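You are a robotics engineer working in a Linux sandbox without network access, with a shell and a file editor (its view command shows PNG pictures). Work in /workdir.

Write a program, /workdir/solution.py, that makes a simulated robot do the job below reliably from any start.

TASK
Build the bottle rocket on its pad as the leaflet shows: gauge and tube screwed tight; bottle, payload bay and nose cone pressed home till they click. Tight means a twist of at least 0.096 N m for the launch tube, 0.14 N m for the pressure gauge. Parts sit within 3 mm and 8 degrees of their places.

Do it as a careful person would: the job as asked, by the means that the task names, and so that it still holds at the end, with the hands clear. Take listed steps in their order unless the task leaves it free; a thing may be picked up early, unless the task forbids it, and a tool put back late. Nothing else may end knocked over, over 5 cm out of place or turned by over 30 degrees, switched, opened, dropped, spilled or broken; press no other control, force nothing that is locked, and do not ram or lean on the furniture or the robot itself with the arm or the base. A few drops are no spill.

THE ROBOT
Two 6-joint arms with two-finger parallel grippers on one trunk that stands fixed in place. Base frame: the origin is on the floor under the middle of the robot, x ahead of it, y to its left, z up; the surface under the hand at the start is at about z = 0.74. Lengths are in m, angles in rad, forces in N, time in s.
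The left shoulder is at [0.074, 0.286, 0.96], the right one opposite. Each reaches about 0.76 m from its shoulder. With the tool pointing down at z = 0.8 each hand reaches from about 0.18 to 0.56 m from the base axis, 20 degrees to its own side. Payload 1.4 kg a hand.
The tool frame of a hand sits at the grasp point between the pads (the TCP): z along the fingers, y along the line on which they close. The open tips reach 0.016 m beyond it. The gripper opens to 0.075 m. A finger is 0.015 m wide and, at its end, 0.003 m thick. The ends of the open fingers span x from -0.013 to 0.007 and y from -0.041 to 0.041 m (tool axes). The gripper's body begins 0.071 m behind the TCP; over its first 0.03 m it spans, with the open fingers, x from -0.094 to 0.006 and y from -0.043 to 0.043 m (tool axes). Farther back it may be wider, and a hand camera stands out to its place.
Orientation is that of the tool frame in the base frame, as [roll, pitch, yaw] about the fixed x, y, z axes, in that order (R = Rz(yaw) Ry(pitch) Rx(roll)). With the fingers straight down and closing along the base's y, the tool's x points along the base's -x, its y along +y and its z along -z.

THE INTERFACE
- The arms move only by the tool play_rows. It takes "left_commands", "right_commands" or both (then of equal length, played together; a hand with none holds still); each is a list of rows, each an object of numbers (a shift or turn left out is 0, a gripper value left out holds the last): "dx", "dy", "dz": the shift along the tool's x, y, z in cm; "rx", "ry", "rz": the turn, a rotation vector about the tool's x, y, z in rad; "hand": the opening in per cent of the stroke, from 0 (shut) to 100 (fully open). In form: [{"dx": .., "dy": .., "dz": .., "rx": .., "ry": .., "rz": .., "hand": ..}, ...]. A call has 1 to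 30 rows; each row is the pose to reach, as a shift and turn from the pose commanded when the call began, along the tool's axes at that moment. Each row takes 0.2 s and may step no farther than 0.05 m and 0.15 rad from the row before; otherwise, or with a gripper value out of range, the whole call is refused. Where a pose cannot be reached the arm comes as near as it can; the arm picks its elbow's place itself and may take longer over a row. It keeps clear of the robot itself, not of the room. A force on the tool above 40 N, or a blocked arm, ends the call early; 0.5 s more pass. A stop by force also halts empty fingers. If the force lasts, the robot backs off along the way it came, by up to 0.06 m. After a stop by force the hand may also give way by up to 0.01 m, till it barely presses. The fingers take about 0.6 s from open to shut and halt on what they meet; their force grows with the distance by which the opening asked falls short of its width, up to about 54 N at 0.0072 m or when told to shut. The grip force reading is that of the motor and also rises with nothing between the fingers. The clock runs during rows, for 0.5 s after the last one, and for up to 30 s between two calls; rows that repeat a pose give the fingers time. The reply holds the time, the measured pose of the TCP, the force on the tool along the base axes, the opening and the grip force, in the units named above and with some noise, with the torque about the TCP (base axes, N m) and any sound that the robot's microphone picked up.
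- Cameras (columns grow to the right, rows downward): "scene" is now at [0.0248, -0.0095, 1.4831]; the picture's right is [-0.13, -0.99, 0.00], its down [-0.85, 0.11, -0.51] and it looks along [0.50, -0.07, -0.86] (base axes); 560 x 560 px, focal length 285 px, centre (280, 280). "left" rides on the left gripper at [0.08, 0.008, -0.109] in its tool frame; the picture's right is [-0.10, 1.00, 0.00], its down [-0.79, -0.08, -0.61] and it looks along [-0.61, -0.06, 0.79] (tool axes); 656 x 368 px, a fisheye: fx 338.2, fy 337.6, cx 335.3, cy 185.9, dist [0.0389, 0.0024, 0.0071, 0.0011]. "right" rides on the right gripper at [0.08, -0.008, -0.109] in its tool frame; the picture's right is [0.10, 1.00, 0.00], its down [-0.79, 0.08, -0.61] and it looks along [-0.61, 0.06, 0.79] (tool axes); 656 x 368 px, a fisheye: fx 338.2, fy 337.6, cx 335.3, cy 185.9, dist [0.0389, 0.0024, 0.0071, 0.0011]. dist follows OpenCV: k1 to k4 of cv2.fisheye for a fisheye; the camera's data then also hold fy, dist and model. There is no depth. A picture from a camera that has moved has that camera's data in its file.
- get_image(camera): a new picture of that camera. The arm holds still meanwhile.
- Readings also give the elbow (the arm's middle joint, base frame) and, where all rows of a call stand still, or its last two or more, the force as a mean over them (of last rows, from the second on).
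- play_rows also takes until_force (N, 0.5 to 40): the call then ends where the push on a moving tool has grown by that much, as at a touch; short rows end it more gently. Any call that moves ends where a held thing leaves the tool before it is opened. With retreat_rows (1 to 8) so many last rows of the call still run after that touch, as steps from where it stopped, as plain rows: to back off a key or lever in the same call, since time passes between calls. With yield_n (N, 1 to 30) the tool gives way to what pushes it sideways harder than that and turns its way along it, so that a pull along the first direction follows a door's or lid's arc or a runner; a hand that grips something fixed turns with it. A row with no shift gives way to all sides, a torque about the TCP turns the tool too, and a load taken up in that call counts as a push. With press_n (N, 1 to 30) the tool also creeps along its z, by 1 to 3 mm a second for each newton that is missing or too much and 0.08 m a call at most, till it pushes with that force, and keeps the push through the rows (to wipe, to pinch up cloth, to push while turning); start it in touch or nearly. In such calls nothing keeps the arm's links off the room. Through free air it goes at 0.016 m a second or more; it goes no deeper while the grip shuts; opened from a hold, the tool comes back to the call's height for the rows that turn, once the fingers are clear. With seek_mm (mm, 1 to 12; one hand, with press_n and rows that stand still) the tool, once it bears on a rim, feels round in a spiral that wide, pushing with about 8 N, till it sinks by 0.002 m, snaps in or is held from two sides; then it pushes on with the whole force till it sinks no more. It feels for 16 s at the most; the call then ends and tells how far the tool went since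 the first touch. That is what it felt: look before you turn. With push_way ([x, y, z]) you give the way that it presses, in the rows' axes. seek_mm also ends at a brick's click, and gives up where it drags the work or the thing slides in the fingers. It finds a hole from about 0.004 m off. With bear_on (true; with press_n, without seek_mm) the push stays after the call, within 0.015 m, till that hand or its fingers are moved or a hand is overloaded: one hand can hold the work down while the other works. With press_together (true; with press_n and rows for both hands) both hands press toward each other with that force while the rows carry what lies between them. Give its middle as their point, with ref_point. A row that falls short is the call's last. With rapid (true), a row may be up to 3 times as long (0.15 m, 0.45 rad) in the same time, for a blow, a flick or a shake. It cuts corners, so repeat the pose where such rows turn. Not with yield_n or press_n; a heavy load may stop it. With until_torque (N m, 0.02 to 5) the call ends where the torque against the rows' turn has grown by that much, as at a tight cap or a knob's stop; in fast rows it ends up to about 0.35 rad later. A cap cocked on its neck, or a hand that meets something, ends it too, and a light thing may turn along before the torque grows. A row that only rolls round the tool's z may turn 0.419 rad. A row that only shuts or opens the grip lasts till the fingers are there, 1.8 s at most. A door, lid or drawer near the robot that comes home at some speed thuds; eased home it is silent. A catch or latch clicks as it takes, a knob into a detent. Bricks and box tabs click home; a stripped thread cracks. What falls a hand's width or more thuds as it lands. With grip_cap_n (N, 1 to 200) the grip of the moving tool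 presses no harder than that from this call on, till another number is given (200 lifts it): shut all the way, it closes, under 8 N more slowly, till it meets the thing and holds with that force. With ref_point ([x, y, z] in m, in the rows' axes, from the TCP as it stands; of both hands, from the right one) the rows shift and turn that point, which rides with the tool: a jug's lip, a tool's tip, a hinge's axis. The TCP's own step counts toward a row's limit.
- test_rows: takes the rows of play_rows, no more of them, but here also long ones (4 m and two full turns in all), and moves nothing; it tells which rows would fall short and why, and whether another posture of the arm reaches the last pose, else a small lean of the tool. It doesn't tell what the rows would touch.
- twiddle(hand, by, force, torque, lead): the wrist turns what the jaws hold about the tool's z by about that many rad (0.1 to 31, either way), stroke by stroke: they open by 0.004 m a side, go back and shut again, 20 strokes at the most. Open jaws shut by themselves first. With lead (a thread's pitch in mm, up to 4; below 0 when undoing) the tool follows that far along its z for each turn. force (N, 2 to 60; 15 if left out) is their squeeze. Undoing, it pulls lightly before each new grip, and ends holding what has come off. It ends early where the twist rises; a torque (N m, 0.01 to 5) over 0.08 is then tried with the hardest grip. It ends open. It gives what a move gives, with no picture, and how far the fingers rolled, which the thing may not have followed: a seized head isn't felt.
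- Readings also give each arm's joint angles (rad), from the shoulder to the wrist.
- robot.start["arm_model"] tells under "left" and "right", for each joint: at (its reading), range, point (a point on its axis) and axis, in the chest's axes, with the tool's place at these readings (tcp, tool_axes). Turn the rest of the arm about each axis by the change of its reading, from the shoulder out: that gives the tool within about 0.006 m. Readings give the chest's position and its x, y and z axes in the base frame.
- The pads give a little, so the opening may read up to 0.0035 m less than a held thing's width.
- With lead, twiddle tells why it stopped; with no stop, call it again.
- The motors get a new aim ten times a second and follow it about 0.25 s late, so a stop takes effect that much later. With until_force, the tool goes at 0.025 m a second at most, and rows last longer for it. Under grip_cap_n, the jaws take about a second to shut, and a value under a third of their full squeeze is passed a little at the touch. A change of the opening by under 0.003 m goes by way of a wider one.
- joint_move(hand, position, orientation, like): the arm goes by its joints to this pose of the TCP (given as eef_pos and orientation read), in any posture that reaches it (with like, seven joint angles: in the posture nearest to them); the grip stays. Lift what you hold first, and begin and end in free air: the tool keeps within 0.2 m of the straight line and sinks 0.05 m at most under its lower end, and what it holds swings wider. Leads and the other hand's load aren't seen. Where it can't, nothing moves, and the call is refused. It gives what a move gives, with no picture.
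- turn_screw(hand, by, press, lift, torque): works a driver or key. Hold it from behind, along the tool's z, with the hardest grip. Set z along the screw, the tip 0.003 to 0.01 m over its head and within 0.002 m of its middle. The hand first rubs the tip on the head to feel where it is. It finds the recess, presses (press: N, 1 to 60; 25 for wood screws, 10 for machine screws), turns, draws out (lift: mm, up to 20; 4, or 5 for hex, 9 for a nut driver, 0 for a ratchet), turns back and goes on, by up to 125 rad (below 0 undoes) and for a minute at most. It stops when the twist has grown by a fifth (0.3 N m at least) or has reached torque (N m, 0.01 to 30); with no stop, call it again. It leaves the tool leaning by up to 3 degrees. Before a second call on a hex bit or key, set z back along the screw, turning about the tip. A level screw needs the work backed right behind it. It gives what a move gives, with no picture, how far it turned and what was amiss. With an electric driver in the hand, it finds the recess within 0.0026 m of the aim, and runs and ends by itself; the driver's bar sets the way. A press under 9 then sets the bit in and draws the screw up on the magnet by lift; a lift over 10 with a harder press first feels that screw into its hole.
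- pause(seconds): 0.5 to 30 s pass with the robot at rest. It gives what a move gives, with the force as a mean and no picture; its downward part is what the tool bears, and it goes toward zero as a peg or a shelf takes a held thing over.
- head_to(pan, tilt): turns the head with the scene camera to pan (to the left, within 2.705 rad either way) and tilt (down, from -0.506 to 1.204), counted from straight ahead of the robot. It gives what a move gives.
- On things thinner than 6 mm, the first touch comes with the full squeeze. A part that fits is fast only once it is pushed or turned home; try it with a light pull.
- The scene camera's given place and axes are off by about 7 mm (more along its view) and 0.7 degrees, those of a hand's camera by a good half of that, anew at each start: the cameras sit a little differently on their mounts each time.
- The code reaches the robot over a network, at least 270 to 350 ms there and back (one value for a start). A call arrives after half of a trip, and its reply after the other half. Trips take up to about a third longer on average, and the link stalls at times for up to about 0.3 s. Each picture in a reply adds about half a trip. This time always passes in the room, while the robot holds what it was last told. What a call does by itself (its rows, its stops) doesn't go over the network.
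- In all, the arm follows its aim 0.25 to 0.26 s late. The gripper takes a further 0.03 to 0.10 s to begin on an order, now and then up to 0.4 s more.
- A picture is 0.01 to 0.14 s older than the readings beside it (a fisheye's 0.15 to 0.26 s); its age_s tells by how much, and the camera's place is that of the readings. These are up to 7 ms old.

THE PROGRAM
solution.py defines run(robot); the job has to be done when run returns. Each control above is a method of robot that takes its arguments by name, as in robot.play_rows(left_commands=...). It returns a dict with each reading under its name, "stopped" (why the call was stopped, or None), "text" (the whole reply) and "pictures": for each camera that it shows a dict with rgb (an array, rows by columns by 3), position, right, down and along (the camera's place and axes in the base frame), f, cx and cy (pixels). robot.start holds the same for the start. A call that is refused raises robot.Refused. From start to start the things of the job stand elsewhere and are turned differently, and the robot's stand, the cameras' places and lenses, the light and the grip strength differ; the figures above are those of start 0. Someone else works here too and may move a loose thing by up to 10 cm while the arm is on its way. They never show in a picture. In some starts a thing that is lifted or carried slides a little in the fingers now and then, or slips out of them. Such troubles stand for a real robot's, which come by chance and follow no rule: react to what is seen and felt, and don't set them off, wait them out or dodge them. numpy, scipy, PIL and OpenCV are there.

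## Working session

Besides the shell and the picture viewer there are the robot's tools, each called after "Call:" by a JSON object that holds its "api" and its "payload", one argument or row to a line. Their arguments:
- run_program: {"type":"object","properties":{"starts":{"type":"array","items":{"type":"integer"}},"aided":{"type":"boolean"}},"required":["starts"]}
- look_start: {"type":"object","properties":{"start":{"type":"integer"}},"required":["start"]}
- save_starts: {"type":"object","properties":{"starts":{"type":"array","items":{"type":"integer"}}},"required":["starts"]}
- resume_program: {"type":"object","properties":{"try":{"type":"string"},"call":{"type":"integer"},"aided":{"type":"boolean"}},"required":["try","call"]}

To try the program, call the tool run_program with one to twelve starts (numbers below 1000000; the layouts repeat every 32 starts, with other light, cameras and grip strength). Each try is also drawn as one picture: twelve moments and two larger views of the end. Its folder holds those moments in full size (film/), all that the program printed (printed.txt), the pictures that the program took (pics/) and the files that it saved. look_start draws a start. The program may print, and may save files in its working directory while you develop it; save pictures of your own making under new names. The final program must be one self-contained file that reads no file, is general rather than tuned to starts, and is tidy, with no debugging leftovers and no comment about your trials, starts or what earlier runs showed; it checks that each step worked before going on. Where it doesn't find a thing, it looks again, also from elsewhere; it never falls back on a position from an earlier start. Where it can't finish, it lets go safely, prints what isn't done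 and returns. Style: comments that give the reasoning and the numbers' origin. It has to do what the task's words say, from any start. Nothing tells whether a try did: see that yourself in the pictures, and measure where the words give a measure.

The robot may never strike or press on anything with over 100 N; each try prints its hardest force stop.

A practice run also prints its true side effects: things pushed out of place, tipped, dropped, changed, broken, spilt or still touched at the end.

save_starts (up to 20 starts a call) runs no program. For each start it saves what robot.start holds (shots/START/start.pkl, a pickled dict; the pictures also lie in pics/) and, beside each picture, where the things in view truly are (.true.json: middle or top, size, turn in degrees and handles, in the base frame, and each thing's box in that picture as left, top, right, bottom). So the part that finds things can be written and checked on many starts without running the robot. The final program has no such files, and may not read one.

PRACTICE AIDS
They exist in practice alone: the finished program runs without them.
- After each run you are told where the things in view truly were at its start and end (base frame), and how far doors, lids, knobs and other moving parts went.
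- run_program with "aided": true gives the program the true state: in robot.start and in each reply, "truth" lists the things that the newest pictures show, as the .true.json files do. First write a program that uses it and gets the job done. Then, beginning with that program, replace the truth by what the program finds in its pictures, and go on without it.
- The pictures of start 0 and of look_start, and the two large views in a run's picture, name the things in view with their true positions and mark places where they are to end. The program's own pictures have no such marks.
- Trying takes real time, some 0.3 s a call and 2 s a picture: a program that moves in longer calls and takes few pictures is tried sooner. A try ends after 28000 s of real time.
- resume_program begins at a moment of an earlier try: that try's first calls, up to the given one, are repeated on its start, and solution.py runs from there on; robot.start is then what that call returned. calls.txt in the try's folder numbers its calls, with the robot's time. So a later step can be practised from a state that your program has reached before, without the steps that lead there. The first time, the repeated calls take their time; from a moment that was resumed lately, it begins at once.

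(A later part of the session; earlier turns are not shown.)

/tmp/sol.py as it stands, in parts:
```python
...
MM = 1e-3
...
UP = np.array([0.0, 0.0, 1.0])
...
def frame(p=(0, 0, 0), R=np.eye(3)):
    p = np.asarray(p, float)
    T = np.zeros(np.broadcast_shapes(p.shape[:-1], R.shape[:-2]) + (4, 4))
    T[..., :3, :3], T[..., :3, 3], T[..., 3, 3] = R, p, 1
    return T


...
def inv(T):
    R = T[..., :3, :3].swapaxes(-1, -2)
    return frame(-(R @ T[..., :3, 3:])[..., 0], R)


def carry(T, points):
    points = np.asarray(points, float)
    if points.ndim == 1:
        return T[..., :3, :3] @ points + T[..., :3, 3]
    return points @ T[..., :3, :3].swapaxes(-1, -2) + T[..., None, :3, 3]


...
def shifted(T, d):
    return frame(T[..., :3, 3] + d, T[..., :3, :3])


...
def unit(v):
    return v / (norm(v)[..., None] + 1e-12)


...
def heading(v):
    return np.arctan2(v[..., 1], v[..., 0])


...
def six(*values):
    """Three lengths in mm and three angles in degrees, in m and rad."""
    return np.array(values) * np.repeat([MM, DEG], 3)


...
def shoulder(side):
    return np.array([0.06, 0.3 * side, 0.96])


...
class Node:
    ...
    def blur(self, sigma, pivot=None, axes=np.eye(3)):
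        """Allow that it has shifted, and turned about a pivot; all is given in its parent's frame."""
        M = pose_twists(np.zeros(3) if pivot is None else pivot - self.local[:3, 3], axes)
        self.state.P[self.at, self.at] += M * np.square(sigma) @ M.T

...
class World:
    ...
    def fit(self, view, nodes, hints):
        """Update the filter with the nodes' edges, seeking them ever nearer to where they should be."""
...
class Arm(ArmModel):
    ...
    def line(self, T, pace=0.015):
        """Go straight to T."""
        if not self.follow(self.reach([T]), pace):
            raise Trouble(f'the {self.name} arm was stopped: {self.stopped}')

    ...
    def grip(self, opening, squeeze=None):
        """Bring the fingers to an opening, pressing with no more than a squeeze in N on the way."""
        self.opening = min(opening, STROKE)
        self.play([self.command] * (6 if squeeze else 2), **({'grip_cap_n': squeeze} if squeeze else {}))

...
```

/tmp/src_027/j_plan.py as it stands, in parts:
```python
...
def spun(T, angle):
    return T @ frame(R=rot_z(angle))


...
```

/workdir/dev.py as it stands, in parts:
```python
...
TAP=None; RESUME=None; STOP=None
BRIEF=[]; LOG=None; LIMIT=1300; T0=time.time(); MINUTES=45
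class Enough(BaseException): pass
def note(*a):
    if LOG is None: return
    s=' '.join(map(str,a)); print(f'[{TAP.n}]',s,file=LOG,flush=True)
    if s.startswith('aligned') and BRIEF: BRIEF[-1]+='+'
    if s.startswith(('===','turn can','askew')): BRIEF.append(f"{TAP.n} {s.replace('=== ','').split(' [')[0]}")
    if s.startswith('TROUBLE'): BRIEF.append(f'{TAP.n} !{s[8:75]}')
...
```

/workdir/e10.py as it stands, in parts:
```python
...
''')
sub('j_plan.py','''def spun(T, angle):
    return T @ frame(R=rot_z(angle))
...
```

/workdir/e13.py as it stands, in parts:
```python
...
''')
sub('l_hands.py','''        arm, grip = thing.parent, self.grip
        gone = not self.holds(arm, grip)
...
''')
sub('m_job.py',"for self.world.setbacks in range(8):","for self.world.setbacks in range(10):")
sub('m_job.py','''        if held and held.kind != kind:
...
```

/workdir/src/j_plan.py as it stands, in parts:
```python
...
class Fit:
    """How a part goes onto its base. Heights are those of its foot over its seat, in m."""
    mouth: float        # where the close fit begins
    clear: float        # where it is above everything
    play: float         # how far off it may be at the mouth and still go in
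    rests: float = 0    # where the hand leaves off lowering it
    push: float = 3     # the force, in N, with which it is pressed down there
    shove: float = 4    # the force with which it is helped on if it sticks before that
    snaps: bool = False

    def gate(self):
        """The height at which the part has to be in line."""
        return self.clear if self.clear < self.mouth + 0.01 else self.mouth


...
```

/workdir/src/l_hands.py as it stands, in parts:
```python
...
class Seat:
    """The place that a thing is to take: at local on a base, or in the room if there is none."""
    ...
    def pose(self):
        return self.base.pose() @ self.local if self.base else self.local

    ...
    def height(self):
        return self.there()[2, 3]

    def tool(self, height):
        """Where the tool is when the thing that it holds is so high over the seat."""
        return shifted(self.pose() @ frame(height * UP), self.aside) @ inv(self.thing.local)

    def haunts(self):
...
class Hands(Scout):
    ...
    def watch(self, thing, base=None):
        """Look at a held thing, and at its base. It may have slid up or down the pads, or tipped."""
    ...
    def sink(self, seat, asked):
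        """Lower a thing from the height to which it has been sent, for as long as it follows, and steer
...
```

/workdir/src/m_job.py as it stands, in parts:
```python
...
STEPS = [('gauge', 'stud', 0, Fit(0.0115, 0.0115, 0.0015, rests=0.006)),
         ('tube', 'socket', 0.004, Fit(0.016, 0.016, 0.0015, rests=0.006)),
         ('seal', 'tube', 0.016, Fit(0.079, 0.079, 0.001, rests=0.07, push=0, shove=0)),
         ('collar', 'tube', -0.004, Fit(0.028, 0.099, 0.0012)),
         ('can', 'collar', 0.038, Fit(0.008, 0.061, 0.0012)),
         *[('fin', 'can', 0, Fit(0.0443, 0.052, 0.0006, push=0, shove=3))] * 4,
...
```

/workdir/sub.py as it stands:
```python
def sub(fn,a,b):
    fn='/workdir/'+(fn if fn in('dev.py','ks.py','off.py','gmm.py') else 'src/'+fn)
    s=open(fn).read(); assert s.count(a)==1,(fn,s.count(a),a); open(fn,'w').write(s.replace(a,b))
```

```bash
cd /workdir; awk '/\[279\] === seal/,/\[425\] === collar/' runs/038_start111/log.txt | cut -c1-170
```

```text
[279] === seal
[279] leg 3.1 right tilt 40 goal
[282] look r | seal 0.83 e[ 2.4 -5.1 -0.3] t0/0
[290] look r | seal 0.80 e[ 2.4 -5.1 -0.3] t0/0
[293] gap 30.6
[295] look r | seal 0.70 e[ 2.6 -5.5  0.4] t1/1
[295] leg 2.7 right tilt 40 goal
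[297]   reconsider seal 181 6 [41. 44. 40. 28. 10.  0. 14.  0. 16.]
[297] look r | seal 0.67 e[ 7.2 -2.6 -0.8] t3/1 | tube 0.81 e[ 4.7 -4.1 -0.2] t0/0
[299] helper worth 2.4 far 0.25
[300] aligned seal aside [0. 0. 0.]
[301] look r | seal 0.77 e[ 7.2 -1.8 -1. ] t1/2 | tube 0.93 e[ 4.6 -4.  -0.2] t0/0
[302] look l | seal 0.80 e[ 3.4 -4.1  0.7] t0/2 | tube 1.20 e[ 4.4 -4.  -0.2] t0/0
[303]   to 88.5 h 87.2 off [-2.5 -0.8] [-0.3  0.6  0.3] F [-2.2 -0.8 -0.3] 
[304]   to 86.5 h 86.5 off [1.6 1. ] [-0.1 -0.3  0.1] F [-2.4 -2.2 -1.1] 
[305] look r | seal 0.69 e[ 4.5 -4.5  0.9] t0/2 | tube 1.16 e[ 4.5 -4.2 -0.2] t0/0
[306] look l | seal 0.76 e[ 4.4 -4.5  0.9] t1/2 | tube 1.34 e[ 4.5 -4.2 -0.2] t0/0
[307]   to 84.5 h 82.3 off [-0.1 -0. ] [-0.3  0.4  0.1] F [1.3 0.9 0.4] 
[308]   to 82.5 h 82.2 off [-0.3  1.2] [-0.2  0.2  0.3] F [3.5 1.9 0.3] 
[309]   to 80.5 h 80.9 off [0.7 0.1] [-0.1 -0.   0.1] F [ 0.  -0.7  0.8] 
[310]   to 78.5 h 79.0 off [0.1 1.2] [-0.  -0.1  0.3] F [-1.8 -1.7 -0.8] 
[311]   to 76.5 h 77.8 off [0.5 0.1] [ 0.  -0.2  0. ] F [0.5 0.5 1.2] 
[312]   to 74.5 h 77.3 off [1.  0.5] [ 0.1 -0.3  0. ] F [0.1 0.2 0.9] 
[313]   to 72.5 h 76.4 off [ 1.7 -0.3] [ 0.2 -0.4  0. ] F [3.5 1.1 1.2] 
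[314]   to 70.5 h 75.7 off [1.5 0.9] [ 0.2 -0.5  0.1] F [0.7 0.3 0.7] 
[315]   to 68.5 h 74.3 off [ 2.1 -0.1] [ 0.3 -0.6 -0. ] F [-2.9 -1.6  1.5] 
[316]   to 63.2 h 72.8 off [2.2 0.5] [ 0.3 -0.8  0.1] F [-2.  -0.2  5.1] 
[317]   to 59.3 h 72.2 off [2.5 0.3] [ 0.4 -1.  -0. ] F [-4.1 -1.1  6. ] 
[318]   to 56.1 h 71.7 off [2.8 0.5] [ 0.5 -1.1 -0.1] F [-3.5 -2.3  5.1] 
[322] look l | seal nan e[  3.6  -5.4 -69.9] t0/25
[323] look r | seal nan e[  3.7  -5.5 -69.9] t0/25
[323] home? seal [-0.  0.  3.] lean 0.0 score nan
[323] helper worth 2.3 far 0.25
[325] look l | seal -0.18 e[  3.7  -5.5 -69.8] t0/25
[326] look r | seal nan e[  3.8  -5.6 -69.8] t0/25
[326] home? seal [0. 0. 3.] lean 0.0 score -0.18
[326] helper worth 2.7 far 0.2
[328] look l | seal -0.10 e[  3.8  -5.6 -69.7] t0/25
[329] look r | seal 0.00 e[  3.7  -5.6 -69.7] t0/25
[329] home? seal [0. 0. 3.] lean 0.0 score 0.00
[329]   find seal [(-0.14, [0.49, -0.08]), (0.24, [0.49, -0.08]), (0.25, [0.49, -0.08]), (0.44, [0.49, -0.08]), (0.66, [0.49, -0.08]), (0.53, [0.49, -0.08]), (0.28, [0.49
[329] TROUBLE the seal does not sit in its place
[329] === seal
[329] home? seal [-0.2 -1.2 73.1] lean 24.6 score 0.66
[329] === tap
[332] look r | tube 1.41 e[ 4.5 -4.5  0.1] t0/0
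[334]   tap [-0.9  1.4 22.8] [-5.1 -3.5 -0.1]
[335]   tap [-0.  -0.4 18.7] [0.5 0.2 0.9]
[336]   tap [-1.1 -0.9 13.2] [-2.5 -0.2 -0.5]
[337]   tap [-0.8 -1.1 11.6] [-3.3 -0.4  1. ]
[338]   tap [-1.3 -0.8 10.6] [-0.8  0.2  4.4]
[339] home? seal [0. 0. 0.] lean 0.0 score nan
[339] helper worth 2.3 far 0.25
[341] look l | seal -0.11 e[  3.4  -5.4 -72.7] t0/23
[342] look r | seal -0.26 e[  3.3  -5.4 -72.7] t0/23
[342] home? seal [0. 0. 0.] lean 0.0 score -0.11
[342] helper worth 2.7 far 0.2
[344] look l | seal -0.09 e[  3.3  -5.4 -72.7] t0/23
[345] look r | seal -0.11 e[  3.3  -5.4 -72.7] t0/23
[345] home? seal [0. 0. 0.] lean 0.0 score -0.09
[345]   find seal [(-0.17, [0.49, -0.08]), (0.24, [0.49, -0.08]), (0.21, [0.49, -0.08]), (0.44, [0.49, -0.08]), (0.68, [0.49, -0.08]), (0.6, [0.49, -0.08]), (0.39, [0.49,
[345] TROUBLE the seal does not sit in its place
[345] === seal
[345] home? seal [-0.9 -0.7 73.1] lean 23.1 score 0.68
[345] === tap
[348] look r | tube 1.41 e[ 4.2 -4.5  0.1] t0/0
[350]   tap [ 0.4 -0.4 24.9] [-1.4 -0.9  0.1]
[351]   tap [-0.3 -0.3 19.1] [0.2 0.  0.3]
[352]   tap [ 0.2 -0.3 15. ] [-0.5 -0.4  1. ]
[353]   tap [ 0.2 -0.8 11.5] [0.7 0.3 1.6]
[354]   tap [-0.4  0.2 10.9] [-3.6 -2.   2.5]
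[355] home? seal [0. 0. 0.] lean 0.0 score nan
[355] helper worth 2.3 far 0.25
[357] look l | seal -0.14 e[  3.1  -4.4 -72.7] t0/22
[358] look r | seal -0.17 e[  3.1  -4.4 -72.7] t0/22
[358] home? seal [0. 0. 0.] lean 0.0 score -0.14
[358] helper worth 2.7 far 0.2
[360] look l | seal -0.12 e[  3.1  -4.4 -72.7] t0/22
[361] look r | seal -0.13 e[  3.1  -4.4 -72.7] t0/22
[361] home? seal [0. 0. 0.] lean 0.0 score -0.12
[361]   find seal [(-0.17, [0.49, -0.08]), (0.3, [0.49, -0.08]), (0.24, [0.49, -0.08]), (0.48, [0.49, -0.08]), (0.72, [0.49, -0.08]), (0.55, [0.49, -0.08]), (0.35, [0.49,
[361] TROUBLE the seal does not sit in its place
[361] === seal
[361] home? seal [-0.3  0.5 73.4] lean 21.9 score 0.72
[361] leg 3.2 left tilt 40 goal
[364] look l | seal 0.70 e[ 3.6 -3.2  0.4] t22/22
[369] look l | seal 0.75 e[ 3.5 -3.2  0.4] t22/22
[372] gap 32.5
[374] look l | seal 0.77 e[-1.2  3.2 32.6] t22/66
[374] leg 3.3 left tilt 40 goal
[375]   >> stopped in row 1 (left hand): the held thing left the tool; the commanded pose is now the measured one
[375] TROUBLE the left arm was stopped: stopped in row 1 (left hand): the held thing left the tool; the commanded pose is now the measured one
[378] look l | seal -0.40 e[-23.5  21.9 127.1] t22/180
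[380] === seal
[380] home? seal [0. 0. 0.] lean 0.0 score nan
[380] helper worth 2.7 far 0.2
[383] look l | seal -0.16 e[-23.2  21.9  20.2] t0/180
[383] home? seal [0. 0. 0.] lean 0.0 score -0.16
[383] helper worth 2.7 far 0.2
[385] look l | seal -0.17 e[-23.2  21.9  20.2] t0/180
[386] look r | seal 0.17 e[-23.5  21.9  12.4] t1/180
[386] home? seal [-0.3  0.1 -7.8] lean 0.8 score 0.17
[386]   find seal [(-0.07, [0.49, -0.08]), (-0.5, [0.49, -0.08]), (-0.52, [0.49, -0.08]), (-0.52, [0.49, -0.08]), (-0.48, [0.49, -0.08]), (-0.51, [0.49, -0.08]), (-0.54, 
[386] leg 8.9 right tilt 45 goal
[389] look r | seal 0.72 e[ 3.6 -4.1 -0.3] t0/180
[394] look r | seal 0.62 e[ 3.6 -4.1 -0.3] t0/180
[398] gap 31.2
[400] look r | seal 0.72 e[ 2.9 -4.7  1. ] t1/179
[400] leg 3.5 right tilt 46 goal
[402]   reconsider seal 170 4 [45. 46. 42. 36.  7.  0. 28.  0. 26.]
[402] look r | seal 0.68 e[ 5.4 -1.9  0.3] t2/179 | tube 0.84 e[ 3.7 -3.9  0. ] t0/0
[404] helper worth 2.2 far 0.25
[405] aligned seal aside [0. 0. 0.]
[406] look r | seal 0.76 e[ 6.3 -1.4 -0.5] t1/179 | tube 1.08 e[ 3.7 -3.9  0. ] t0/0
[407] look l | seal 0.78 e[ 3.5 -4.4  0.4] t1/179 | tube 1.32 e[ 3.7 -3.9  0. ] t0/0
[408]   to 88.5 h 87.8 off [-1.7 -0.6] [-0.1  0.5 -0. ] F [-1.1 -1.1  1.2] 
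[409]   to 86.5 h 85.9 off [-0.4  0.7] [-0.1  0.5 -0. ] F [-1.5 -1.2  0.6] 
[410] look r | seal 0.71 e[ 3.7 -3.4  0.3] t1/178 | tube 0.95 e[ 3.7 -3.9  0. ] t0/0
[411] look l | seal 0.76 e[ 3.5 -3.6  0.4] t1/178 | tube 1.35 e[ 3.7 -3.9  0. ] t0/0
[412]   to 84.5 h 86.9 off [2.3 1.5] [-0.  -0.1 -0.1] F [ 0.9  0.  -0.4] 
[413]   to 82.5 h 85.4 off [1.5 0.9] [-0.  -0.1 -0.1] F [-0.5  0.   0.7] 
[414]   to 80.5 h 83.8 off [1.7 0.1] [ 0.1 -0.3 -0.2] F [3.3 1.3 0.5] 
[415]   to 78.5 h 80.9 off [0.5 0.9] [ 0.  -0.2 -0.1] F [-0.4  0.5 -1.1] 
[416]   to 76.5 h 78.9 off [0.6 0.2] [ 0.  -0.2 -0.1] F [2.1 0.8 2.2] 
[417]   to 74.5 h 77.5 off [0.5 0.4] [ 0.  -0.2 -0.1] F [ 1.5 -0.5  0. ] 
[418]   to 72.5 h 76.8 off [1.1 0.7] [ 0.2 -0.5 -0.1] F [-0.2  0.9  0.1] 
[419]   to 70.5 h 74.4 off [0.8 0.1] [ 0.  -0.3 -0.1] F [0.  0.  0.5] 
[420]   to 65.1 h 69.0 off [ 0.9 -0.8] [ 0.  -0.3 -0.1] F [2.8 1.4 1.3] 
[424] look l | seal 0.52 e[ 3.6 -4.2  0.6] t1/180
[425] look r | seal nan e[ 3.3 -4.2  0.3] t1/180
[425] home? seal [-0.3  0.   0. ] lean 0.7 score 0.52
[425] mark
[425] === collar
```

```bash
cd /workdir; awk '/\[240\] === seal/,/\[346\] === collar/' runs/038_start120/log.txt | cut -c1-170
```

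```text
[240] === seal
[240] leg 3.0 right tilt 40 goal
[244] look r | seal 0.82 e[ 7.8 -2.1 -0.3] t0/0
[250] look r | seal 0.85 e[ 7.8 -2.1 -0.3] t0/0
[254] gap 30.9
[256] look r | seal 0.78 e[ 7.9 -1.   0.6] t0/0
[256] leg 2.7 right tilt 39 goal
[258] look r | seal 0.72 e[ 6.7 -1.   0.8] t1/0 | tube 1.07 e[ 7.  -1.  -0.1] t0/0
[260] helper worth 2.0 far 0.25
[261] aligned seal aside [0. 0. 0.]
[262] look r | seal 0.72 e[ 7.6 -0.8  0.8] t0/1 | tube 0.41 e[ 7. -1. -0.] t0/0
[263] look l | seal 0.67 e[ 7.3 -1.   0.9] t0/1 | tube 1.23 e[ 7. -1. -0.] t0/0
[264]   to 88.5 h 88.9 off [-0.2  2.2] [-0.1  0.   0.2] F [-0.2  0.5  0.5] 
[265]   to 86.5 h 87.5 off [0.3 1.8] [ 0.  -0.   0.2] F [0.8 0.3 1.3] 
[266] look r | seal 0.65 e[ 6.7 -0.5  0.7] t0/1 | tube 0.52 e[ 7.  -0.9 -0. ] t0/0
[267] look l | seal 0.72 e[ 6.6 -0.6  1.8] t0/1 | tube 1.39 e[ 7.  -0.9 -0. ] t0/0
[268]   to 84.5 h 85.5 off [1.  0.1] [ 0. -0. -0.] F [1.1 3.6 0.8] 
[269]   to 82.5 h 83.1 off [0.6 0.5] [ 0. -0. -0.] F [0.2 0.6 1.8] 
[270]   to 80.5 h 80.8 off [1.  0.9] [ 0.1 -0.1  0.1] F [0.2 0.  0.7] 
[271]   to 78.5 h 78.1 off [ 0.6 -0.4] [-0. -0. -0.] F [-0.1  0.3  1.3] 
[272]   to 76.5 h 77.4 off [0.6 0.5] [ 0.2 -0.1  0.1] F [-0.5 -0.7  0.6] 
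[273]   to 74.5 h 75.8 off [-0.2  1.7] [ 0.3 -0.2  0.2] F [-1.6 -3.7  2.3] 
[274]   to 72.5 h 74.9 off [0.6 0.9] [ 0.3 -0.2  0.1] F [-0.7  0.   1.6] 
[275]   to 66.6 h 73.0 off [1.1 1.2] [ 0.4 -0.2  0.1] F [-2.4 -2.3  4.3] 
[276]   to 62.6 h 72.5 off [0.8 1.6] [ 0.6 -0.3  0.2] F [-2.2 -2.4  5. ] 
[277]   to 59.0 h 71.7 off [1.2 2. ] [ 0.8 -0.6  0.1] F [-2.  -2.3  4.9] 
[278]   to 56.4 h 70.6 off [1.6 2.5] [ 1.2 -0.8  0.2] F [-0.9 -1.9  5.2] 
[282] look l | seal nan e[  6.1  -2.2 -69.8] t0/23
[283] look r | seal nan e[  6.1  -2.1 -69.7] t0/23
[283] home? seal [ 0. -0.  3.] lean 0.0 score nan
[283] helper worth 2.3 far 0.25
[285] look l | seal -0.13 e[  6.2  -2.2 -69.7] t0/23
[286] look r | seal nan e[  6.2  -2.2 -69.7] t0/23
[286] home? seal [0. 0. 3.] lean 0.0 score -0.13
[286] helper worth 2.7 far 0.2
[288] look l | seal -0.15 e[  6.2  -2.1 -69.7] t0/23
[289] look r | seal 0.26 e[  6.2  -2.6 -80.6] t1/23
[289] home? seal [-0.4 -0.3 -7.9] lean 0.3 score 0.26
[289]   find seal [(-0.02, [0.33, 0.08]), (0.17, [0.33, 0.08]), (0.23, [0.33, 0.08]), (0.53, [0.33, 0.08]), (0.67, [0.33, 0.08]), (0.46, [0.33, 0.08]), (0.28, [0.33, 0.08
[289] TROUBLE the seal does not sit in its place
[289] === seal
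[289] home? seal [-0.2 -0.1 73.4] lean 22.9 score 0.67
[289] === tap
[292] look r | tube 1.24 e[ 7.1 -1.3  0.1] t0/0
[294]   tap [-0.3  1.7 23.7] [ 0.2  0.8 -0.1]
[295]   tap [ 0.3  0.8 18.6] [-0.1  0.9  1.3]
[296]   tap [ 0.6 -0.3 14.2] [0.2 1.1 0.5]
[297]   tap [ 0.1  0.1 11.4] [-0.2 -0.1  1.8]
[298]   tap [-0.9  0.7 11.1] [3.1 3.7 4.5]
[299] home? seal [0. 0. 0.] lean 0.0 score nan
[299] helper worth 2.3 far 0.25
[301] look l | seal -0.21 e[  6.2  -2.2 -72.7] t0/22
[302] look r | seal -0.30 e[  6.2  -2.1 -72.7] t0/22
[302] home? seal [0. 0. 0.] lean 0.0 score -0.21
[302] helper worth 2.7 far 0.2
[304] look l | seal -0.13 e[  6.1  -2.2 -72.7] t0/22
[305] look r | seal 0.00 e[  6.2  -2.2 -72.6] t0/22
[305] home? seal [0. 0. 0.] lean 0.0 score 0.00
[305]   find seal [(-0.12, [0.33, 0.08]), (0.19, [0.33, 0.08]), (0.27, [0.33, 0.08]), (0.44, [0.33, 0.08]), (0.58, [0.33, 0.08]), (0.36, [0.33, 0.08]), (0.21, [0.33, 0.08
[305] TROUBLE the seal does not sit in its place
[305] === seal
[305] home? seal [ 0.1  0.5 73.3] lean 21.8 score 0.58
[305] === tap
[308] look l | tube 1.13 e[ 7.  -1.2  0.2] t0/0
[310]   tap [-0.4  0.9 23.7] [ 0.2 -0.4  0.2]
[311]   tap [ 1.3 -0.1 18. ] [-1.9  1.3  1. ]
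[312]   tap [-0.6 -0.7 12.4] [ 0.1  0.4 -0.8]
[313]   tap [-0.8 -1.3  7.6] [0.2 0.1 0.9]
[314]   tap [ 0.4 -1.5  4.8] [-3.6  0.5  0.5]
[315] home? seal [0. 0. 0.] lean 0.0 score nan
[315] helper worth 2.7 far 0.2
[317] look l | seal -0.24 e[  6.1  -2.2 -72.6] t0/21
[317] home? seal [0. 0. 0.] lean 0.0 score -0.24
[317] helper worth 2.7 far 0.2
[319] look l | seal -0.15 e[  6.1  -2.2 -72.6] t0/21
[320] look r | seal 0.19 e[  5.9  -2.6 -80.2] t0/21
[320] home? seal [-0.4 -0.  -7.6] lean 0.2 score 0.19
[320]   find seal [(-0.11, [0.33, 0.08]), (0.3, [0.33, 0.08]), (0.38, [0.33, 0.08]), (0.52, [0.33, 0.08]), (0.64, [0.33, 0.08]), (0.3, [0.33, 0.08]), (0.14, [0.33, 0.08])
[320] TROUBLE the seal does not sit in its place
[320] === seal
[320] home? seal [-0.1 -0.  73.3] lean 21.0 score 0.64
[320] leg 3.5 left tilt 40 goal
[323] look l | seal 0.76 e[ 6.9 -1.5  0.5] t21/21
[329] look l | seal 0.80 e[ 7.  -1.5  0.5] t21/21
[332] gap 32.4
[334] look l | seal 0.69 e[ 6.8 -0.7  3.3] t21/12
[334] leg 3.7 left tilt 41 goal
[335]   >> stopped in row 1 (left hand): the held thing left the tool; the commanded pose is now the measured one
[335] TROUBLE the left arm was stopped: stopped in row 1 (left hand): the held thing left the tool; the commanded pose is now the measured one
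[338] look l | seal -0.22 e[ 37.5   6.2 130.7] t21/180
[340] === seal
[340] home? seal [0. 0. 0.] lean 0.0 score nan
[340] helper worth 2.7 far 0.2
[343] look l | seal -0.24 e[42.2  2.7 20.5] t0/180
[343] home? seal [0. 0. 0.] lean 0.0 score -0.24
[343] helper worth 2.7 far 0.2
[345] look l | seal -0.23 e[42.2  2.8 20.5] t0/180
[346] look r | seal 0.15 e[42.2  2.8 20.5] t0/180
[346] home? seal [0. 0. 0.] lean 0.0 score 0.15
[346] mark
[346] === collar
```

```bash
cd /workdir; export OMP_NUM_THREADS=1 OPENBLAS_NUM_THREADS=1; cat sb.py; python3 sb.py 2>&1 | tail -70
```

```text
exec(open('/workdir/off.py').read())
import re
np.set_printoptions(precision=1)
W={'030_start2':134,'032_start37':96,'034_start43':162,'034_start52':169,'034_start53':88,'034_start54':101,'034_start71':125,'030_start3':0}
for d in sorted(glob.glob('runs/03[0-4]_*')):
    if not os.path.exists(d+'/moves.pkl'): continue
    txt=open(d+'/log.txt',errors='ignore').read()
    if 'aligned seal' not in txt and 'aligned seal' not in txt: continue
    M={m['n']:m for m in loadall(d+'/moves.pkl')}; cur=None; rows=[]; E=None
    for l in txt.split('\n'):
        m=re.match(r'\[(\d+)\] === (.*)',l)
        if m: cur=m[2].split()[0]
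        if cur!='seal': continue
        m=re.search(r'seal \S+ e\[(.*?)\] t(\d+)/(\d+) \| tube \S+ e\[(.*?)\]',l)
        if m and not [r for r in rows if r[1]<80]: E=np.array(m[1].split(),float)-np.array(m[4].split(),float); tl=(m[2],m[3])
        m=re.match(r'\[(\d+)\]   to (\S+) h (\S+) off \[\s*(\S+)\s+(\S+?)\s*\]',l)
        if m:
            if rows and float(m[2])>rows[-1][4]+1: break
            rows.append((int(m[1]),float(m[3]),float(m[4]),float(m[5]),float(m[2])))
    if not rows or E is None: continue
    mv=M[rows[-1][0]]; x=unit(mv['tool'][:3,0]*[1,1,0])[:2]; y=np.array([-x[1],x[0]]); f=lambda v:np.array([x@v[:2],y@v[:2]])
    print(d[5:].ljust(12),mv['arm'][0],'xdir %4.0f'%(heading(x)/DEG),'W' if d[5:] in W else ' ',W.get(d[5:],''),'err',f(E),'z %.1f'%E[2],tl,' '.join('%.0f:%.1f,%.1f'%(r[1],*f(np.array(r[2:4]))) for r in rows if 72<r[1]<82.5)[:130])
030_start12  l xdir -124    err [-0.5  0.6] z 1.0 ('0', '3') 80:-0.4,0.4 76:-0.1,0.7 73:-0.2,-0.5
030_start3   r xdir -143 W 0 err [-0.   0.3] z 1.1 ('0', '1') 82:-0.0,0.1 82:0.1,0.0 80:0.1,0.7 79:0.1,0.5 79:-1.8,0.6 77:-1.6,0.9 76:-2.5,0.7
030_start4   r xdir -135    err [ 0.1 -0.6] z 0.9 ('0', '1') 82:0.8,-1.3 80:0.5,0.8 81:-0.7,-0.3 81:-0.8,0.3 80:-0.6,-0.3 78:-0.4,-0.1 77:-1.7,-0.4 73:-2.8,-0.8
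032_start32  l xdir  145    err [-0.2  0.7] z 1.0 ('0', '1') 80:-1.2,0.0 79:-1.0,0.0 75:-1.0,0.3
032_start33  r xdir -129    err [-0.3  0.1] z 0.8 ('0', '2') 82:-0.2,-0.1 78:0.6,-0.3 77:-1.0,0.2 74:-1.0,0.2
032_start34  l xdir  159    err [-1.1  0.2] z 0.3 ('0', '1') 81:0.4,-0.3 79:0.0,0.2 77:-0.4,0.1 74:-0.2,-0.6
032_start37  l xdir  148 W 96 err [-0.7  0.4] z 1.2 ('0', '1') 80:0.1,1.2 77:-0.4,1.0 76:-0.3,0.3 75:-0.7,-0.8
032_start38  l xdir  132    err [ 0.1 -0.1] z 0.9 ('0', '1') 81:1.3,0.1 81:0.3,0.4 82:-0.1,-0.0 81:-1.0,0.6 77:-1.6,-1.2 73:0.0,0.0
032_start39  l xdir  147    err [-0.6 -0.6] z 0.3 ('0', '0') 80:0.5,0.1 77:0.0,-0.2 76:0.2,0.1 74:-0.4,0.3
032_start42  l xdir  118    err [-0.8  0.3] z 0.5 ('2', '0') 79:0.9,-0.5 77:1.1,-0.2 77:-0.1,-0.8 77:-0.7,0.9
034_start51  l xdir -125    err [0.5 0.3] z 1.0 ('0', '0') 80:0.7,0.5 77:0.7,0.2 76:-0.5,-0.5 74:-0.6,0.1
034_start52  l xdir  140 W 169 err [-0.2 -0.3] z 1.0 ('0', '1') 81:0.1,-1.0 80:0.0,-0.6 78:-0.2,-0.2 77:-1.0,-0.6 75:-1.3,-0.8 75:-1.8,-0.6 74:-2.3,-0.5 73:-2.6,-0.8
034_start66  l xdir  151    err [-0.4 -1.1] z 0.9 ('0', '1') 82:-0.5,1.0 78:0.2,-0.7 78:-0.1,-1.2 76:0.3,-1.1 73:-0.1,-0.9
034_start71  l xdir  146 W 125 err [-0.7  0.2] z 0.2 ('0', '0') 82:-0.2,0.5 79:0.2,0.0 78:-0.3,-0.2 77:-0.6,-0.2 77:-1.6,-0.8 75:-2.8,-0.5 75:-3.6,0.6
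034_start74  r xdir -135    err [-0.4  0.5] z 0.7 ('0', '1') 81:-1.1,0.2 80:-0.6,-0.6 78:-0.3,-0.4 77:-1.3,0.3 75:-1.9,0.2
034_start76  l xdir -125    err [-0.4 -0.1] z 0.6 ('0', '2') 81:0.1,-0.4 80:-0.1,0.4 78:-1.2,1.1 75:0.1,0.1 74:0.2,0.2
```

```bash
cd /workdir; export OMP_NUM_THREADS=1 OPENBLAS_NUM_THREADS=1; cat raw.py; python3 raw.py tube 60 5 3 038_start111:322,323,329,364,369,374
```

```text
# raw crops centred on a thing: raw.py kind half zoom cols RUN:n,n ...
exec(open('/workdir/off.py').read())
kind,half,zoom,cols=sys.argv[1],int(sys.argv[2]),float(sys.argv[3]),int(sys.argv[4]); ims=[]
for a in sys.argv[5:]:
    r,ns=a.split(':'); d=rundir(r); L={l['n']:l for l in loadall(d+'/looks.pkl')}
    for n in map(int,ns.split(',')):
        w=newworld(); restore(w,L[n]['world']); p,cam=picture(d,L[n],w); v=View(p,cam,w.posture())
        t=w.parts[kind] if kind in w.parts else w.state.members[L[n]['focus'][0]]
        u=v.project(t.middle()); im=cv2.getRectSubPix(p['rgb'][:,:,::-1].copy(),(2*half,2*half),tuple(map(float,u)))
        im=cv2.resize((255*(im/255.)**.7).astype(np.uint8),None,fx=zoom,fy=zoom,interpolation=cv2.INTER_CUBIC); cv2.putText(im,f'{r[-2:]}:{n}',(4,16),0,.55,(0,255,0),2); ims.append(im)
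ims+=[ims[0]*0]*(-len(ims)%cols)
cv2.imwrite('v/a.png',np.vstack([np.hstack(ims[k:k+cols]) for k in range(0,len(ims),cols)]))
```

View /workdir/v/a.png

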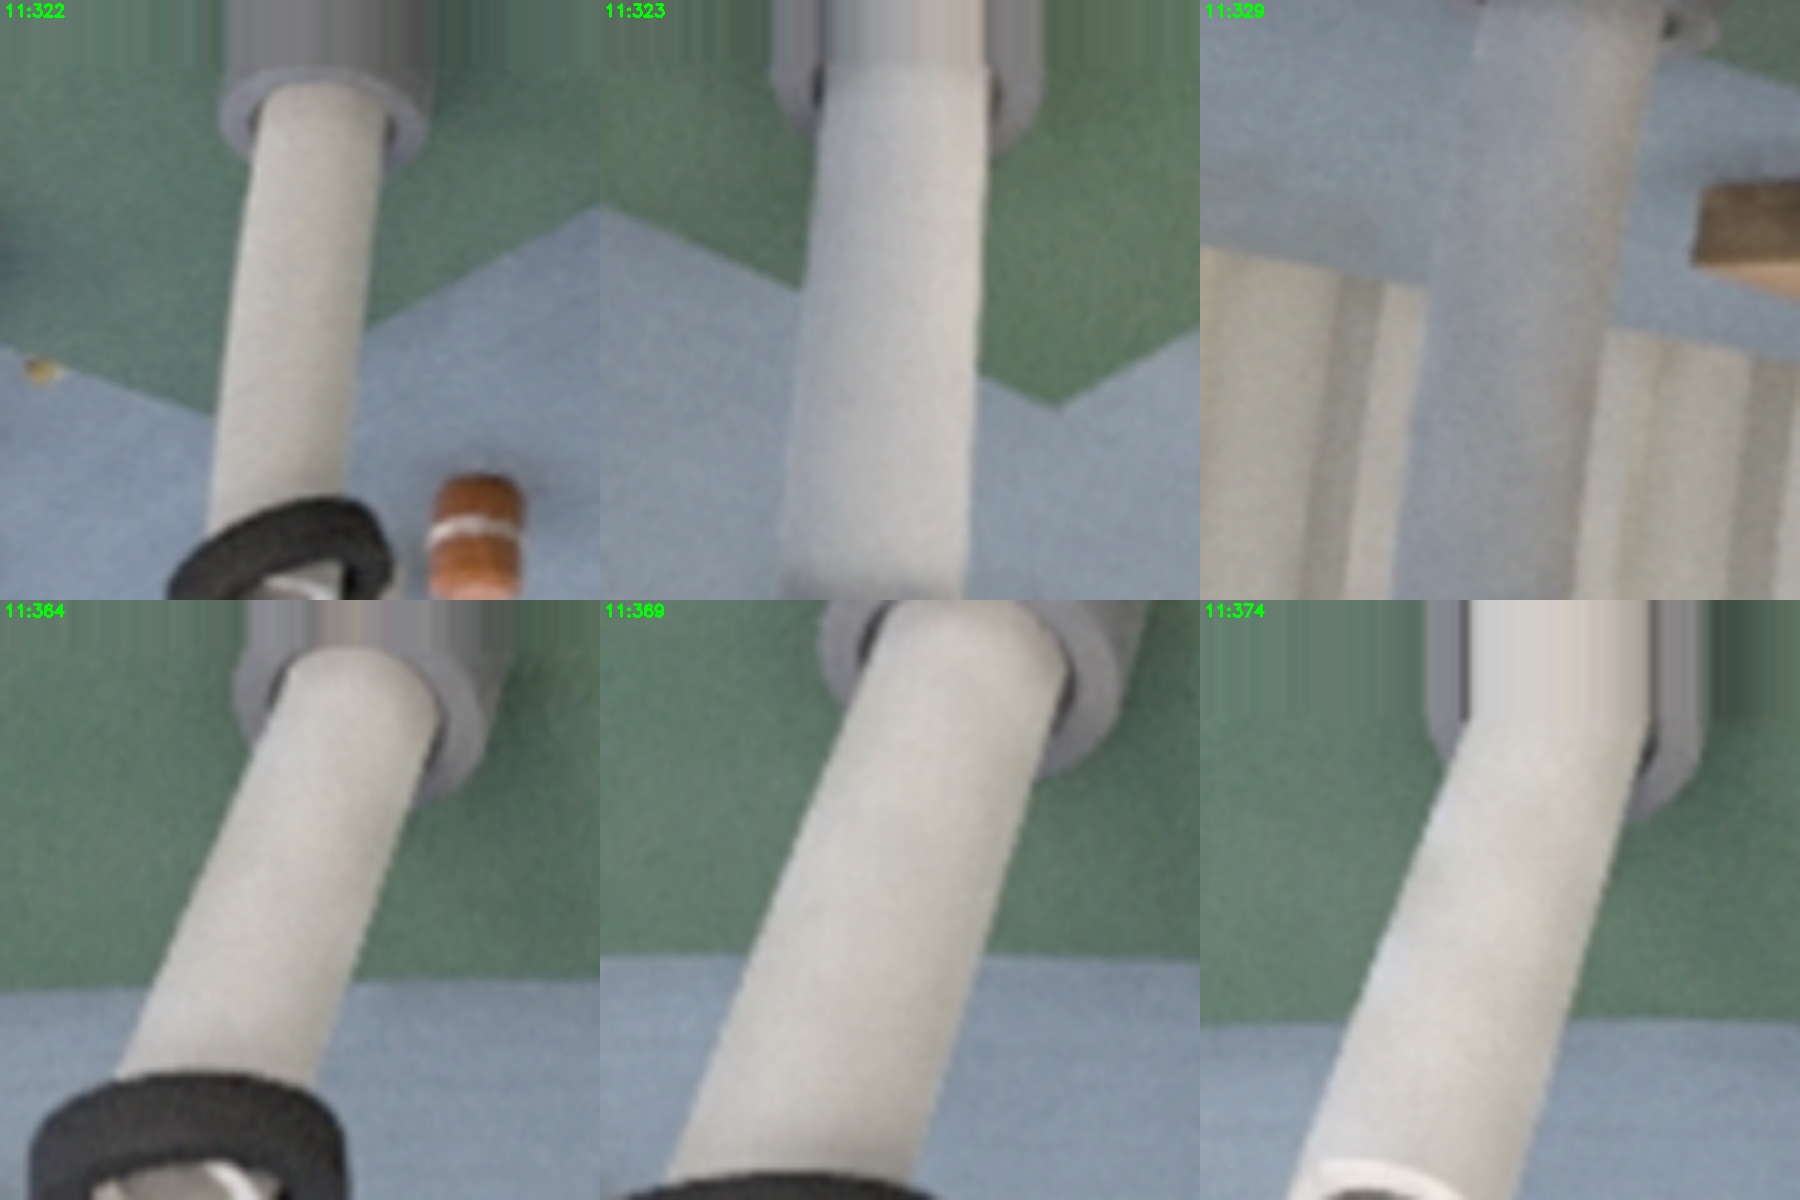

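```bash
cd /workdir; export OMP_NUM_THREADS=1 OPENBLAS_NUM_THREADS=1; sed 's/u=v.project(t.middle())/u=v.project(t.place()+0.093*UP)/' raw.py > rawtop.py; python3 rawtop.py tube 50 5 4 038_start111:322,323,326,329,364,369 038_start120:282,283,286,289,323,329
```

```text
(no output)
```

View /workdir/v/a.png

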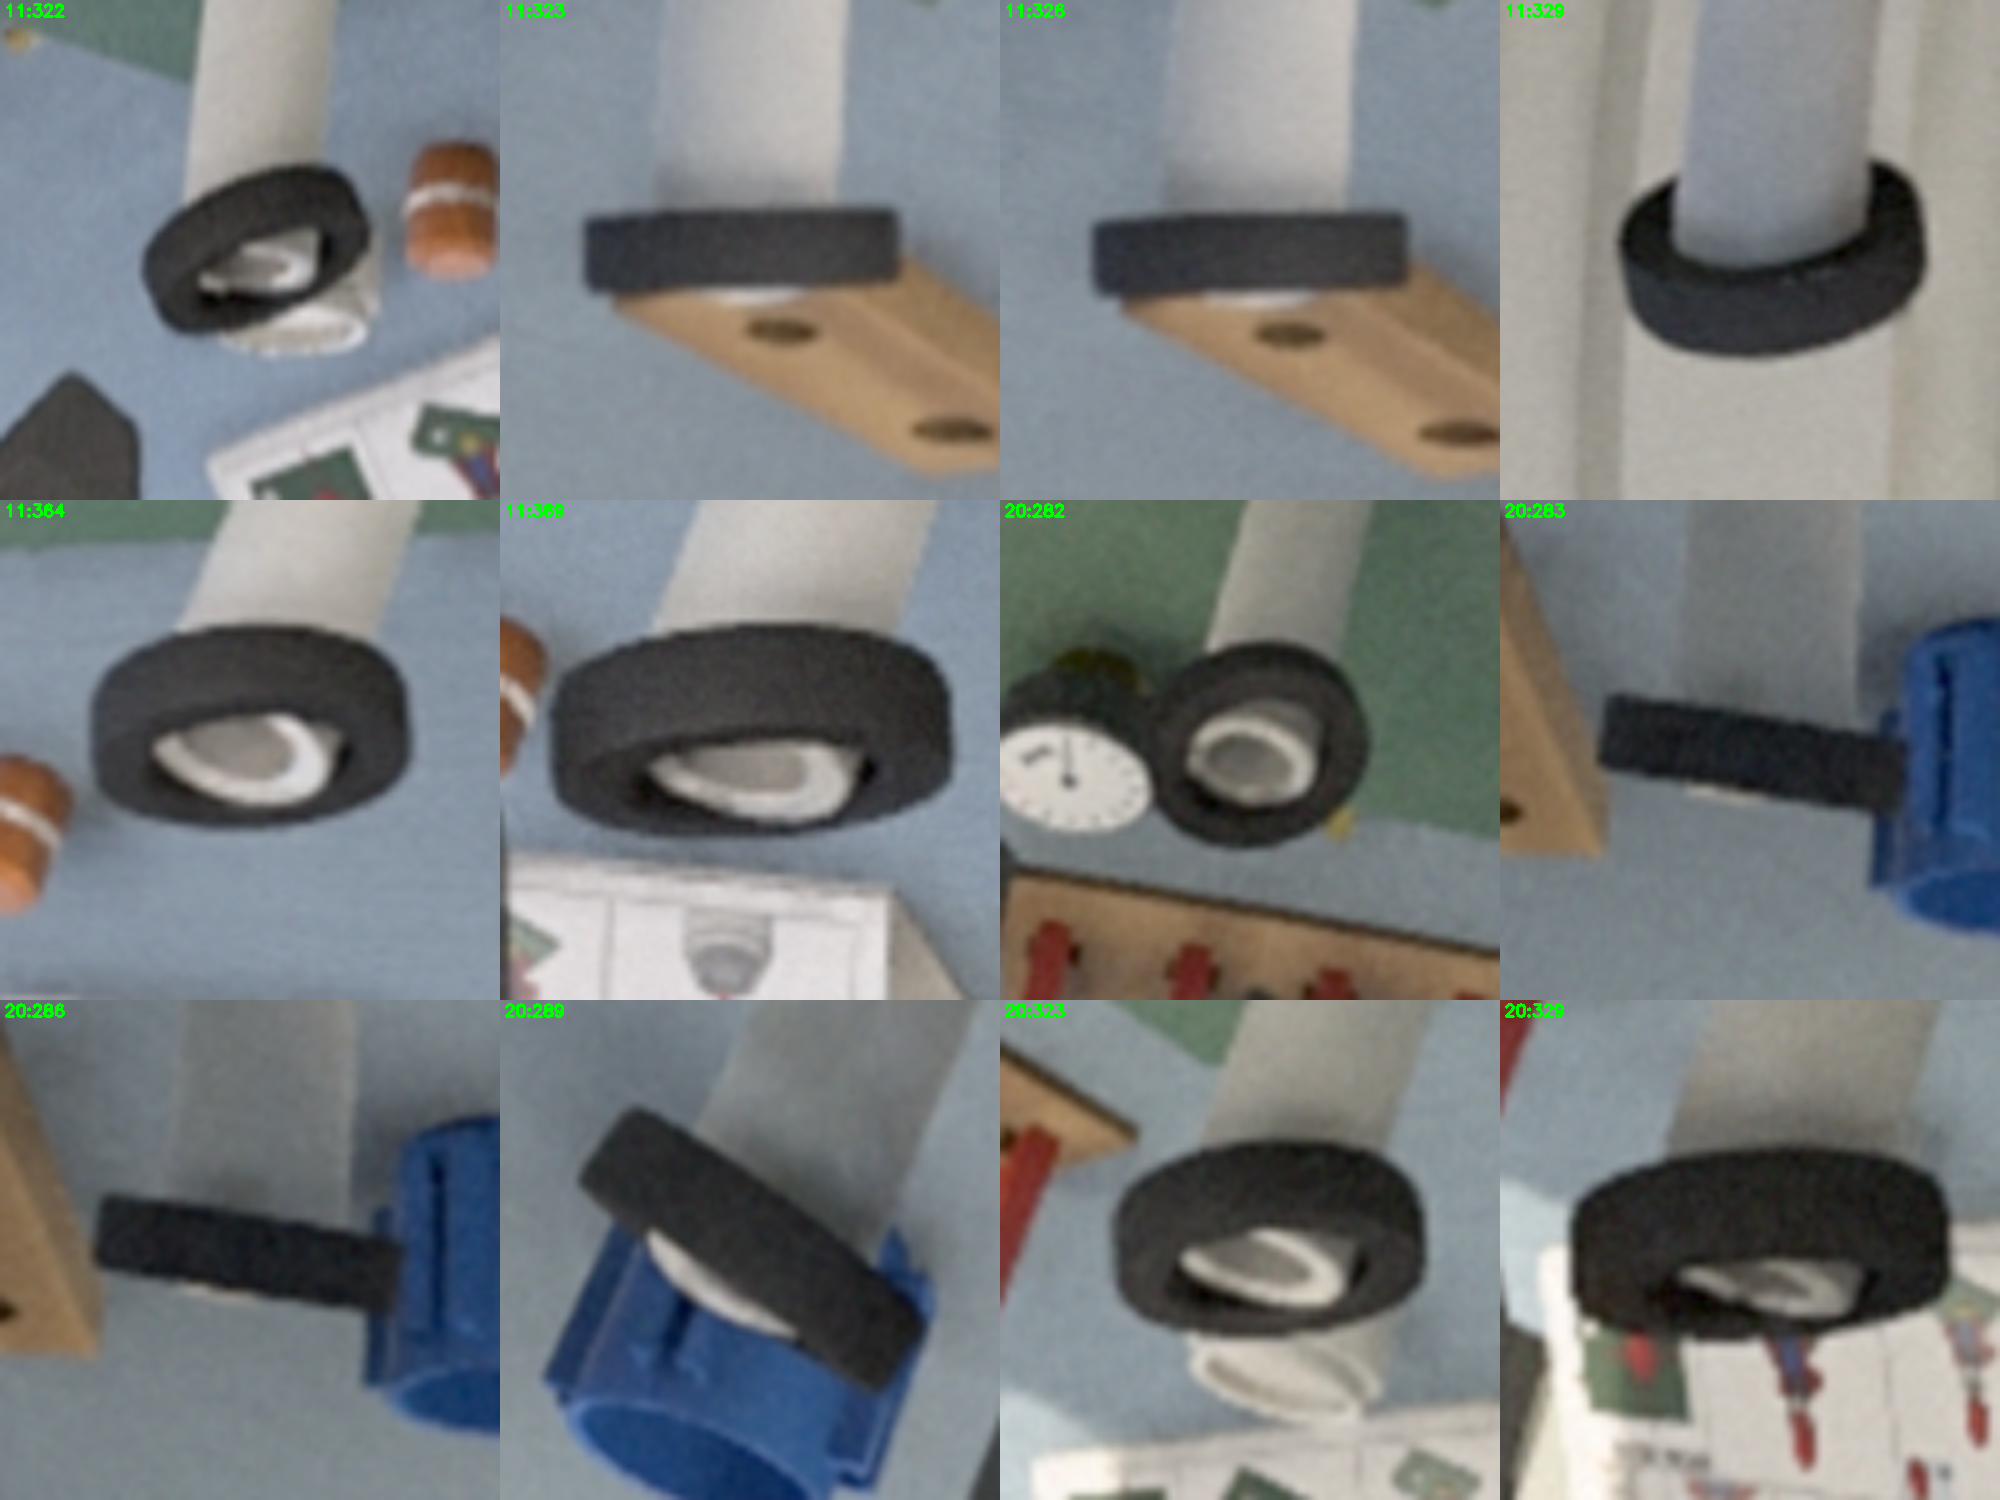

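```bash
cd /workdir; cp -r src old/src_038; cat > /tmp/e.py <<'EOF'
from sub import sub
sub('l_hands.py', """        return shifted(self.pose() @ frame(height * UP), self.aside) @ inv(self.thing.local)
""", """        T = shifted(self.pose() @ frame(height * UP), self.aside) @ inv(self.thing.local)
        # Rubber doesn't slip off the tube's chamfer. So the seal is put on like a button through its
        # hole: it comes down a little short, dips its near side past the chamfer, and is pushed on.
        near = unit(np.cross(T[:3, 1], UP))
        near *= np.sign(near @ (shoulder(self.thing.parent.side) - T[:3, 3]))
        return shifted(T, self.fit.short * np.interp(self.fit.mouth - height, (0.002, 0.006), (1, -0.7)) * near)
""")
sub('j_plan.py', """    snaps: bool = False

""", """    snaps: bool = False
    short: float = 0    # how far short of the middle it is brought to the mouth

""")
sub('m_job.py', "rests=0.07, push=0, shove=0)", "rests=0.068, push=0, shove=0, short=0.0013)")
sub('dev.py', "MINUTES=45", "MINUTES=56")
sub('dev.py', "LIMIT=1300", "LIMIT=1600")
EOF
python3 /tmp/e.py
cat > x_seal.py <<'EOF'
RESUME=('038_start111',306)
def STOP(job):
    thing,base=job.parts['seal'],job.parts['tube']; arm=thing.parent; fit=STEPS[2][3]
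    seat=Seat(thing,base,spun(frame(.016*UP),heading((inv(base.pose())@thing.pose())[:3,0])),fit); thing.seat=seat
    start=fit.gate()+0.0115; T=arm.tool
    near=unit(np.cross(T[:3,1],UP)); near*=np.sign(near@(shoulder(arm.side)-T[:3,3])); side=np.cross(UP,near)
    for ex,ey in [(0,0),(-.8,0),(.8,0),(0,.6),(-.5,-.6),(0,0),(-.8,.3),(1,-.3)]:
        seat.aside=(ex*near+ey*side)*MM
        arm.line(seat.tool(start+0.015),0.01); arm.line(seat.tool(start))
        thing.blur(six(1,0.1,1.5,0.3,6,0.3),carry(thing.local,job.grip.point))
        try: job.watch(thing,base)
        except Trouble as t: note('TROUBLE',t)
        arm.line(seat.tool(start+0.004)); arm.line(seat.tool(start)); 
        job.sink(seat,start); h=seat.height()
        TAP.get_image(camera='left'); t=[t for t in TAP.truth if t['name']=='neck seal']
        print(ex,ey,'h %.1f'%(h*1e3),t and (t[0]['tilt'],round((t[0]['centre'][2]-.786)*1e3,1)))
    raise Enough
EOF
python3 build.py x_seal.py
```

```text
2996 lines
```

Call:
{"api": "resume_program", "payload": {
  "try": "038_start111",
  "call": 306,
  "aided": true
}}

```text
start 111: the program ran to its end; ended at 584 s after 22 calls; force stops 0; side effects: none; picture: runs/039_start111/film.png
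truly, at the start (base frame, m): launch pad middle [0.485, -0.114, 0.761], turned -92.0 degrees; neck seal middle [0.638, -0.129, 0.744], turned -2.0 degrees; release collar middle [0.447, 0.1, 0.763], turned -106.0 degrees; fin can middle [0.449, 0.211, 0.771], turned -143.0 degrees; rocket fin middle [0.356, -0.313, 0.778], turned -87.0 degrees; rocket fin middle [0.398, -0.311, 0.778], turned -87.0 degrees; rocket fin middle [0.44, -0.309, 0.778], turned -87.0 degrees; rocket fin middle [0.482, -0.307, 0.778], turned -87.0 degrees; ballast weight middle [0.352, -0.162, 0.749], turned -138.0 degrees; rolled parachute middle [0.649, -0.247, 0.757], turned 174.0 degrees; launch tube middle [0.71, 0.076, 0.793], turned -109.0 degrees; rocket bottle middle [0.718, 0.308, 0.809], turned 174.0 degrees; payload bay middle [0.646, -0.331, 0.756], turned 30.0 degrees; nose cone middle [0.497, -0.412, 0.786], turned -126.0 degrees; pressure gauge middle [0.552, 0.111, 0.754], turned -176.0 degrees; fin holder middle [0.419, -0.308, 0.747], turned -87.0 degrees
truly, at the end (base frame, m): launch pad middle [0.482, -0.113, 0.761], turned -93.0 degrees; neck seal middle [0.483, -0.076, 0.873], turned -15.0 degrees; release collar middle [0.447, 0.1, 0.763], turned -106.0 degrees; fin can middle [0.449, 0.211, 0.771], turned -143.0 degrees; rocket fin middle [0.356, -0.313, 0.778], turned -87.0 degrees; rocket fin middle [0.398, -0.311, 0.778], turned -87.0 degrees; rocket fin middle [0.44, -0.309, 0.778], turned -87.0 degrees; rocket fin middle [0.482, -0.307, 0.778], turned -87.0 degrees; ballast weight middle [0.352, -0.162, 0.749], turned -138.0 degrees; rolled parachute middle [0.649, -0.247, 0.757], turned 174.0 degrees; launch tube middle [0.483, -0.075, 0.814], turned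 -105.0 degrees; rocket bottle middle [0.718, 0.308, 0.809], turned 174.0 degrees; payload bay middle [0.646, -0.331, 0.756], turned 30.0 degrees; nose cone middle [0.497, -0.412, 0.786], turned -126.0 degrees; pressure gauge middle [0.444, -0.184, 0.776], turned 167.0 degrees; fin holder middle [0.419, -0.308, 0.747], turned -87.0 degrees
0 0 h 67.1 (2, 66.0)
END Trouble('the right arm was stopped: stopped in row 4 (right hand): the held thing left the tool; the commanded pose is now the measured one') | cpu 2 real 11 min
```

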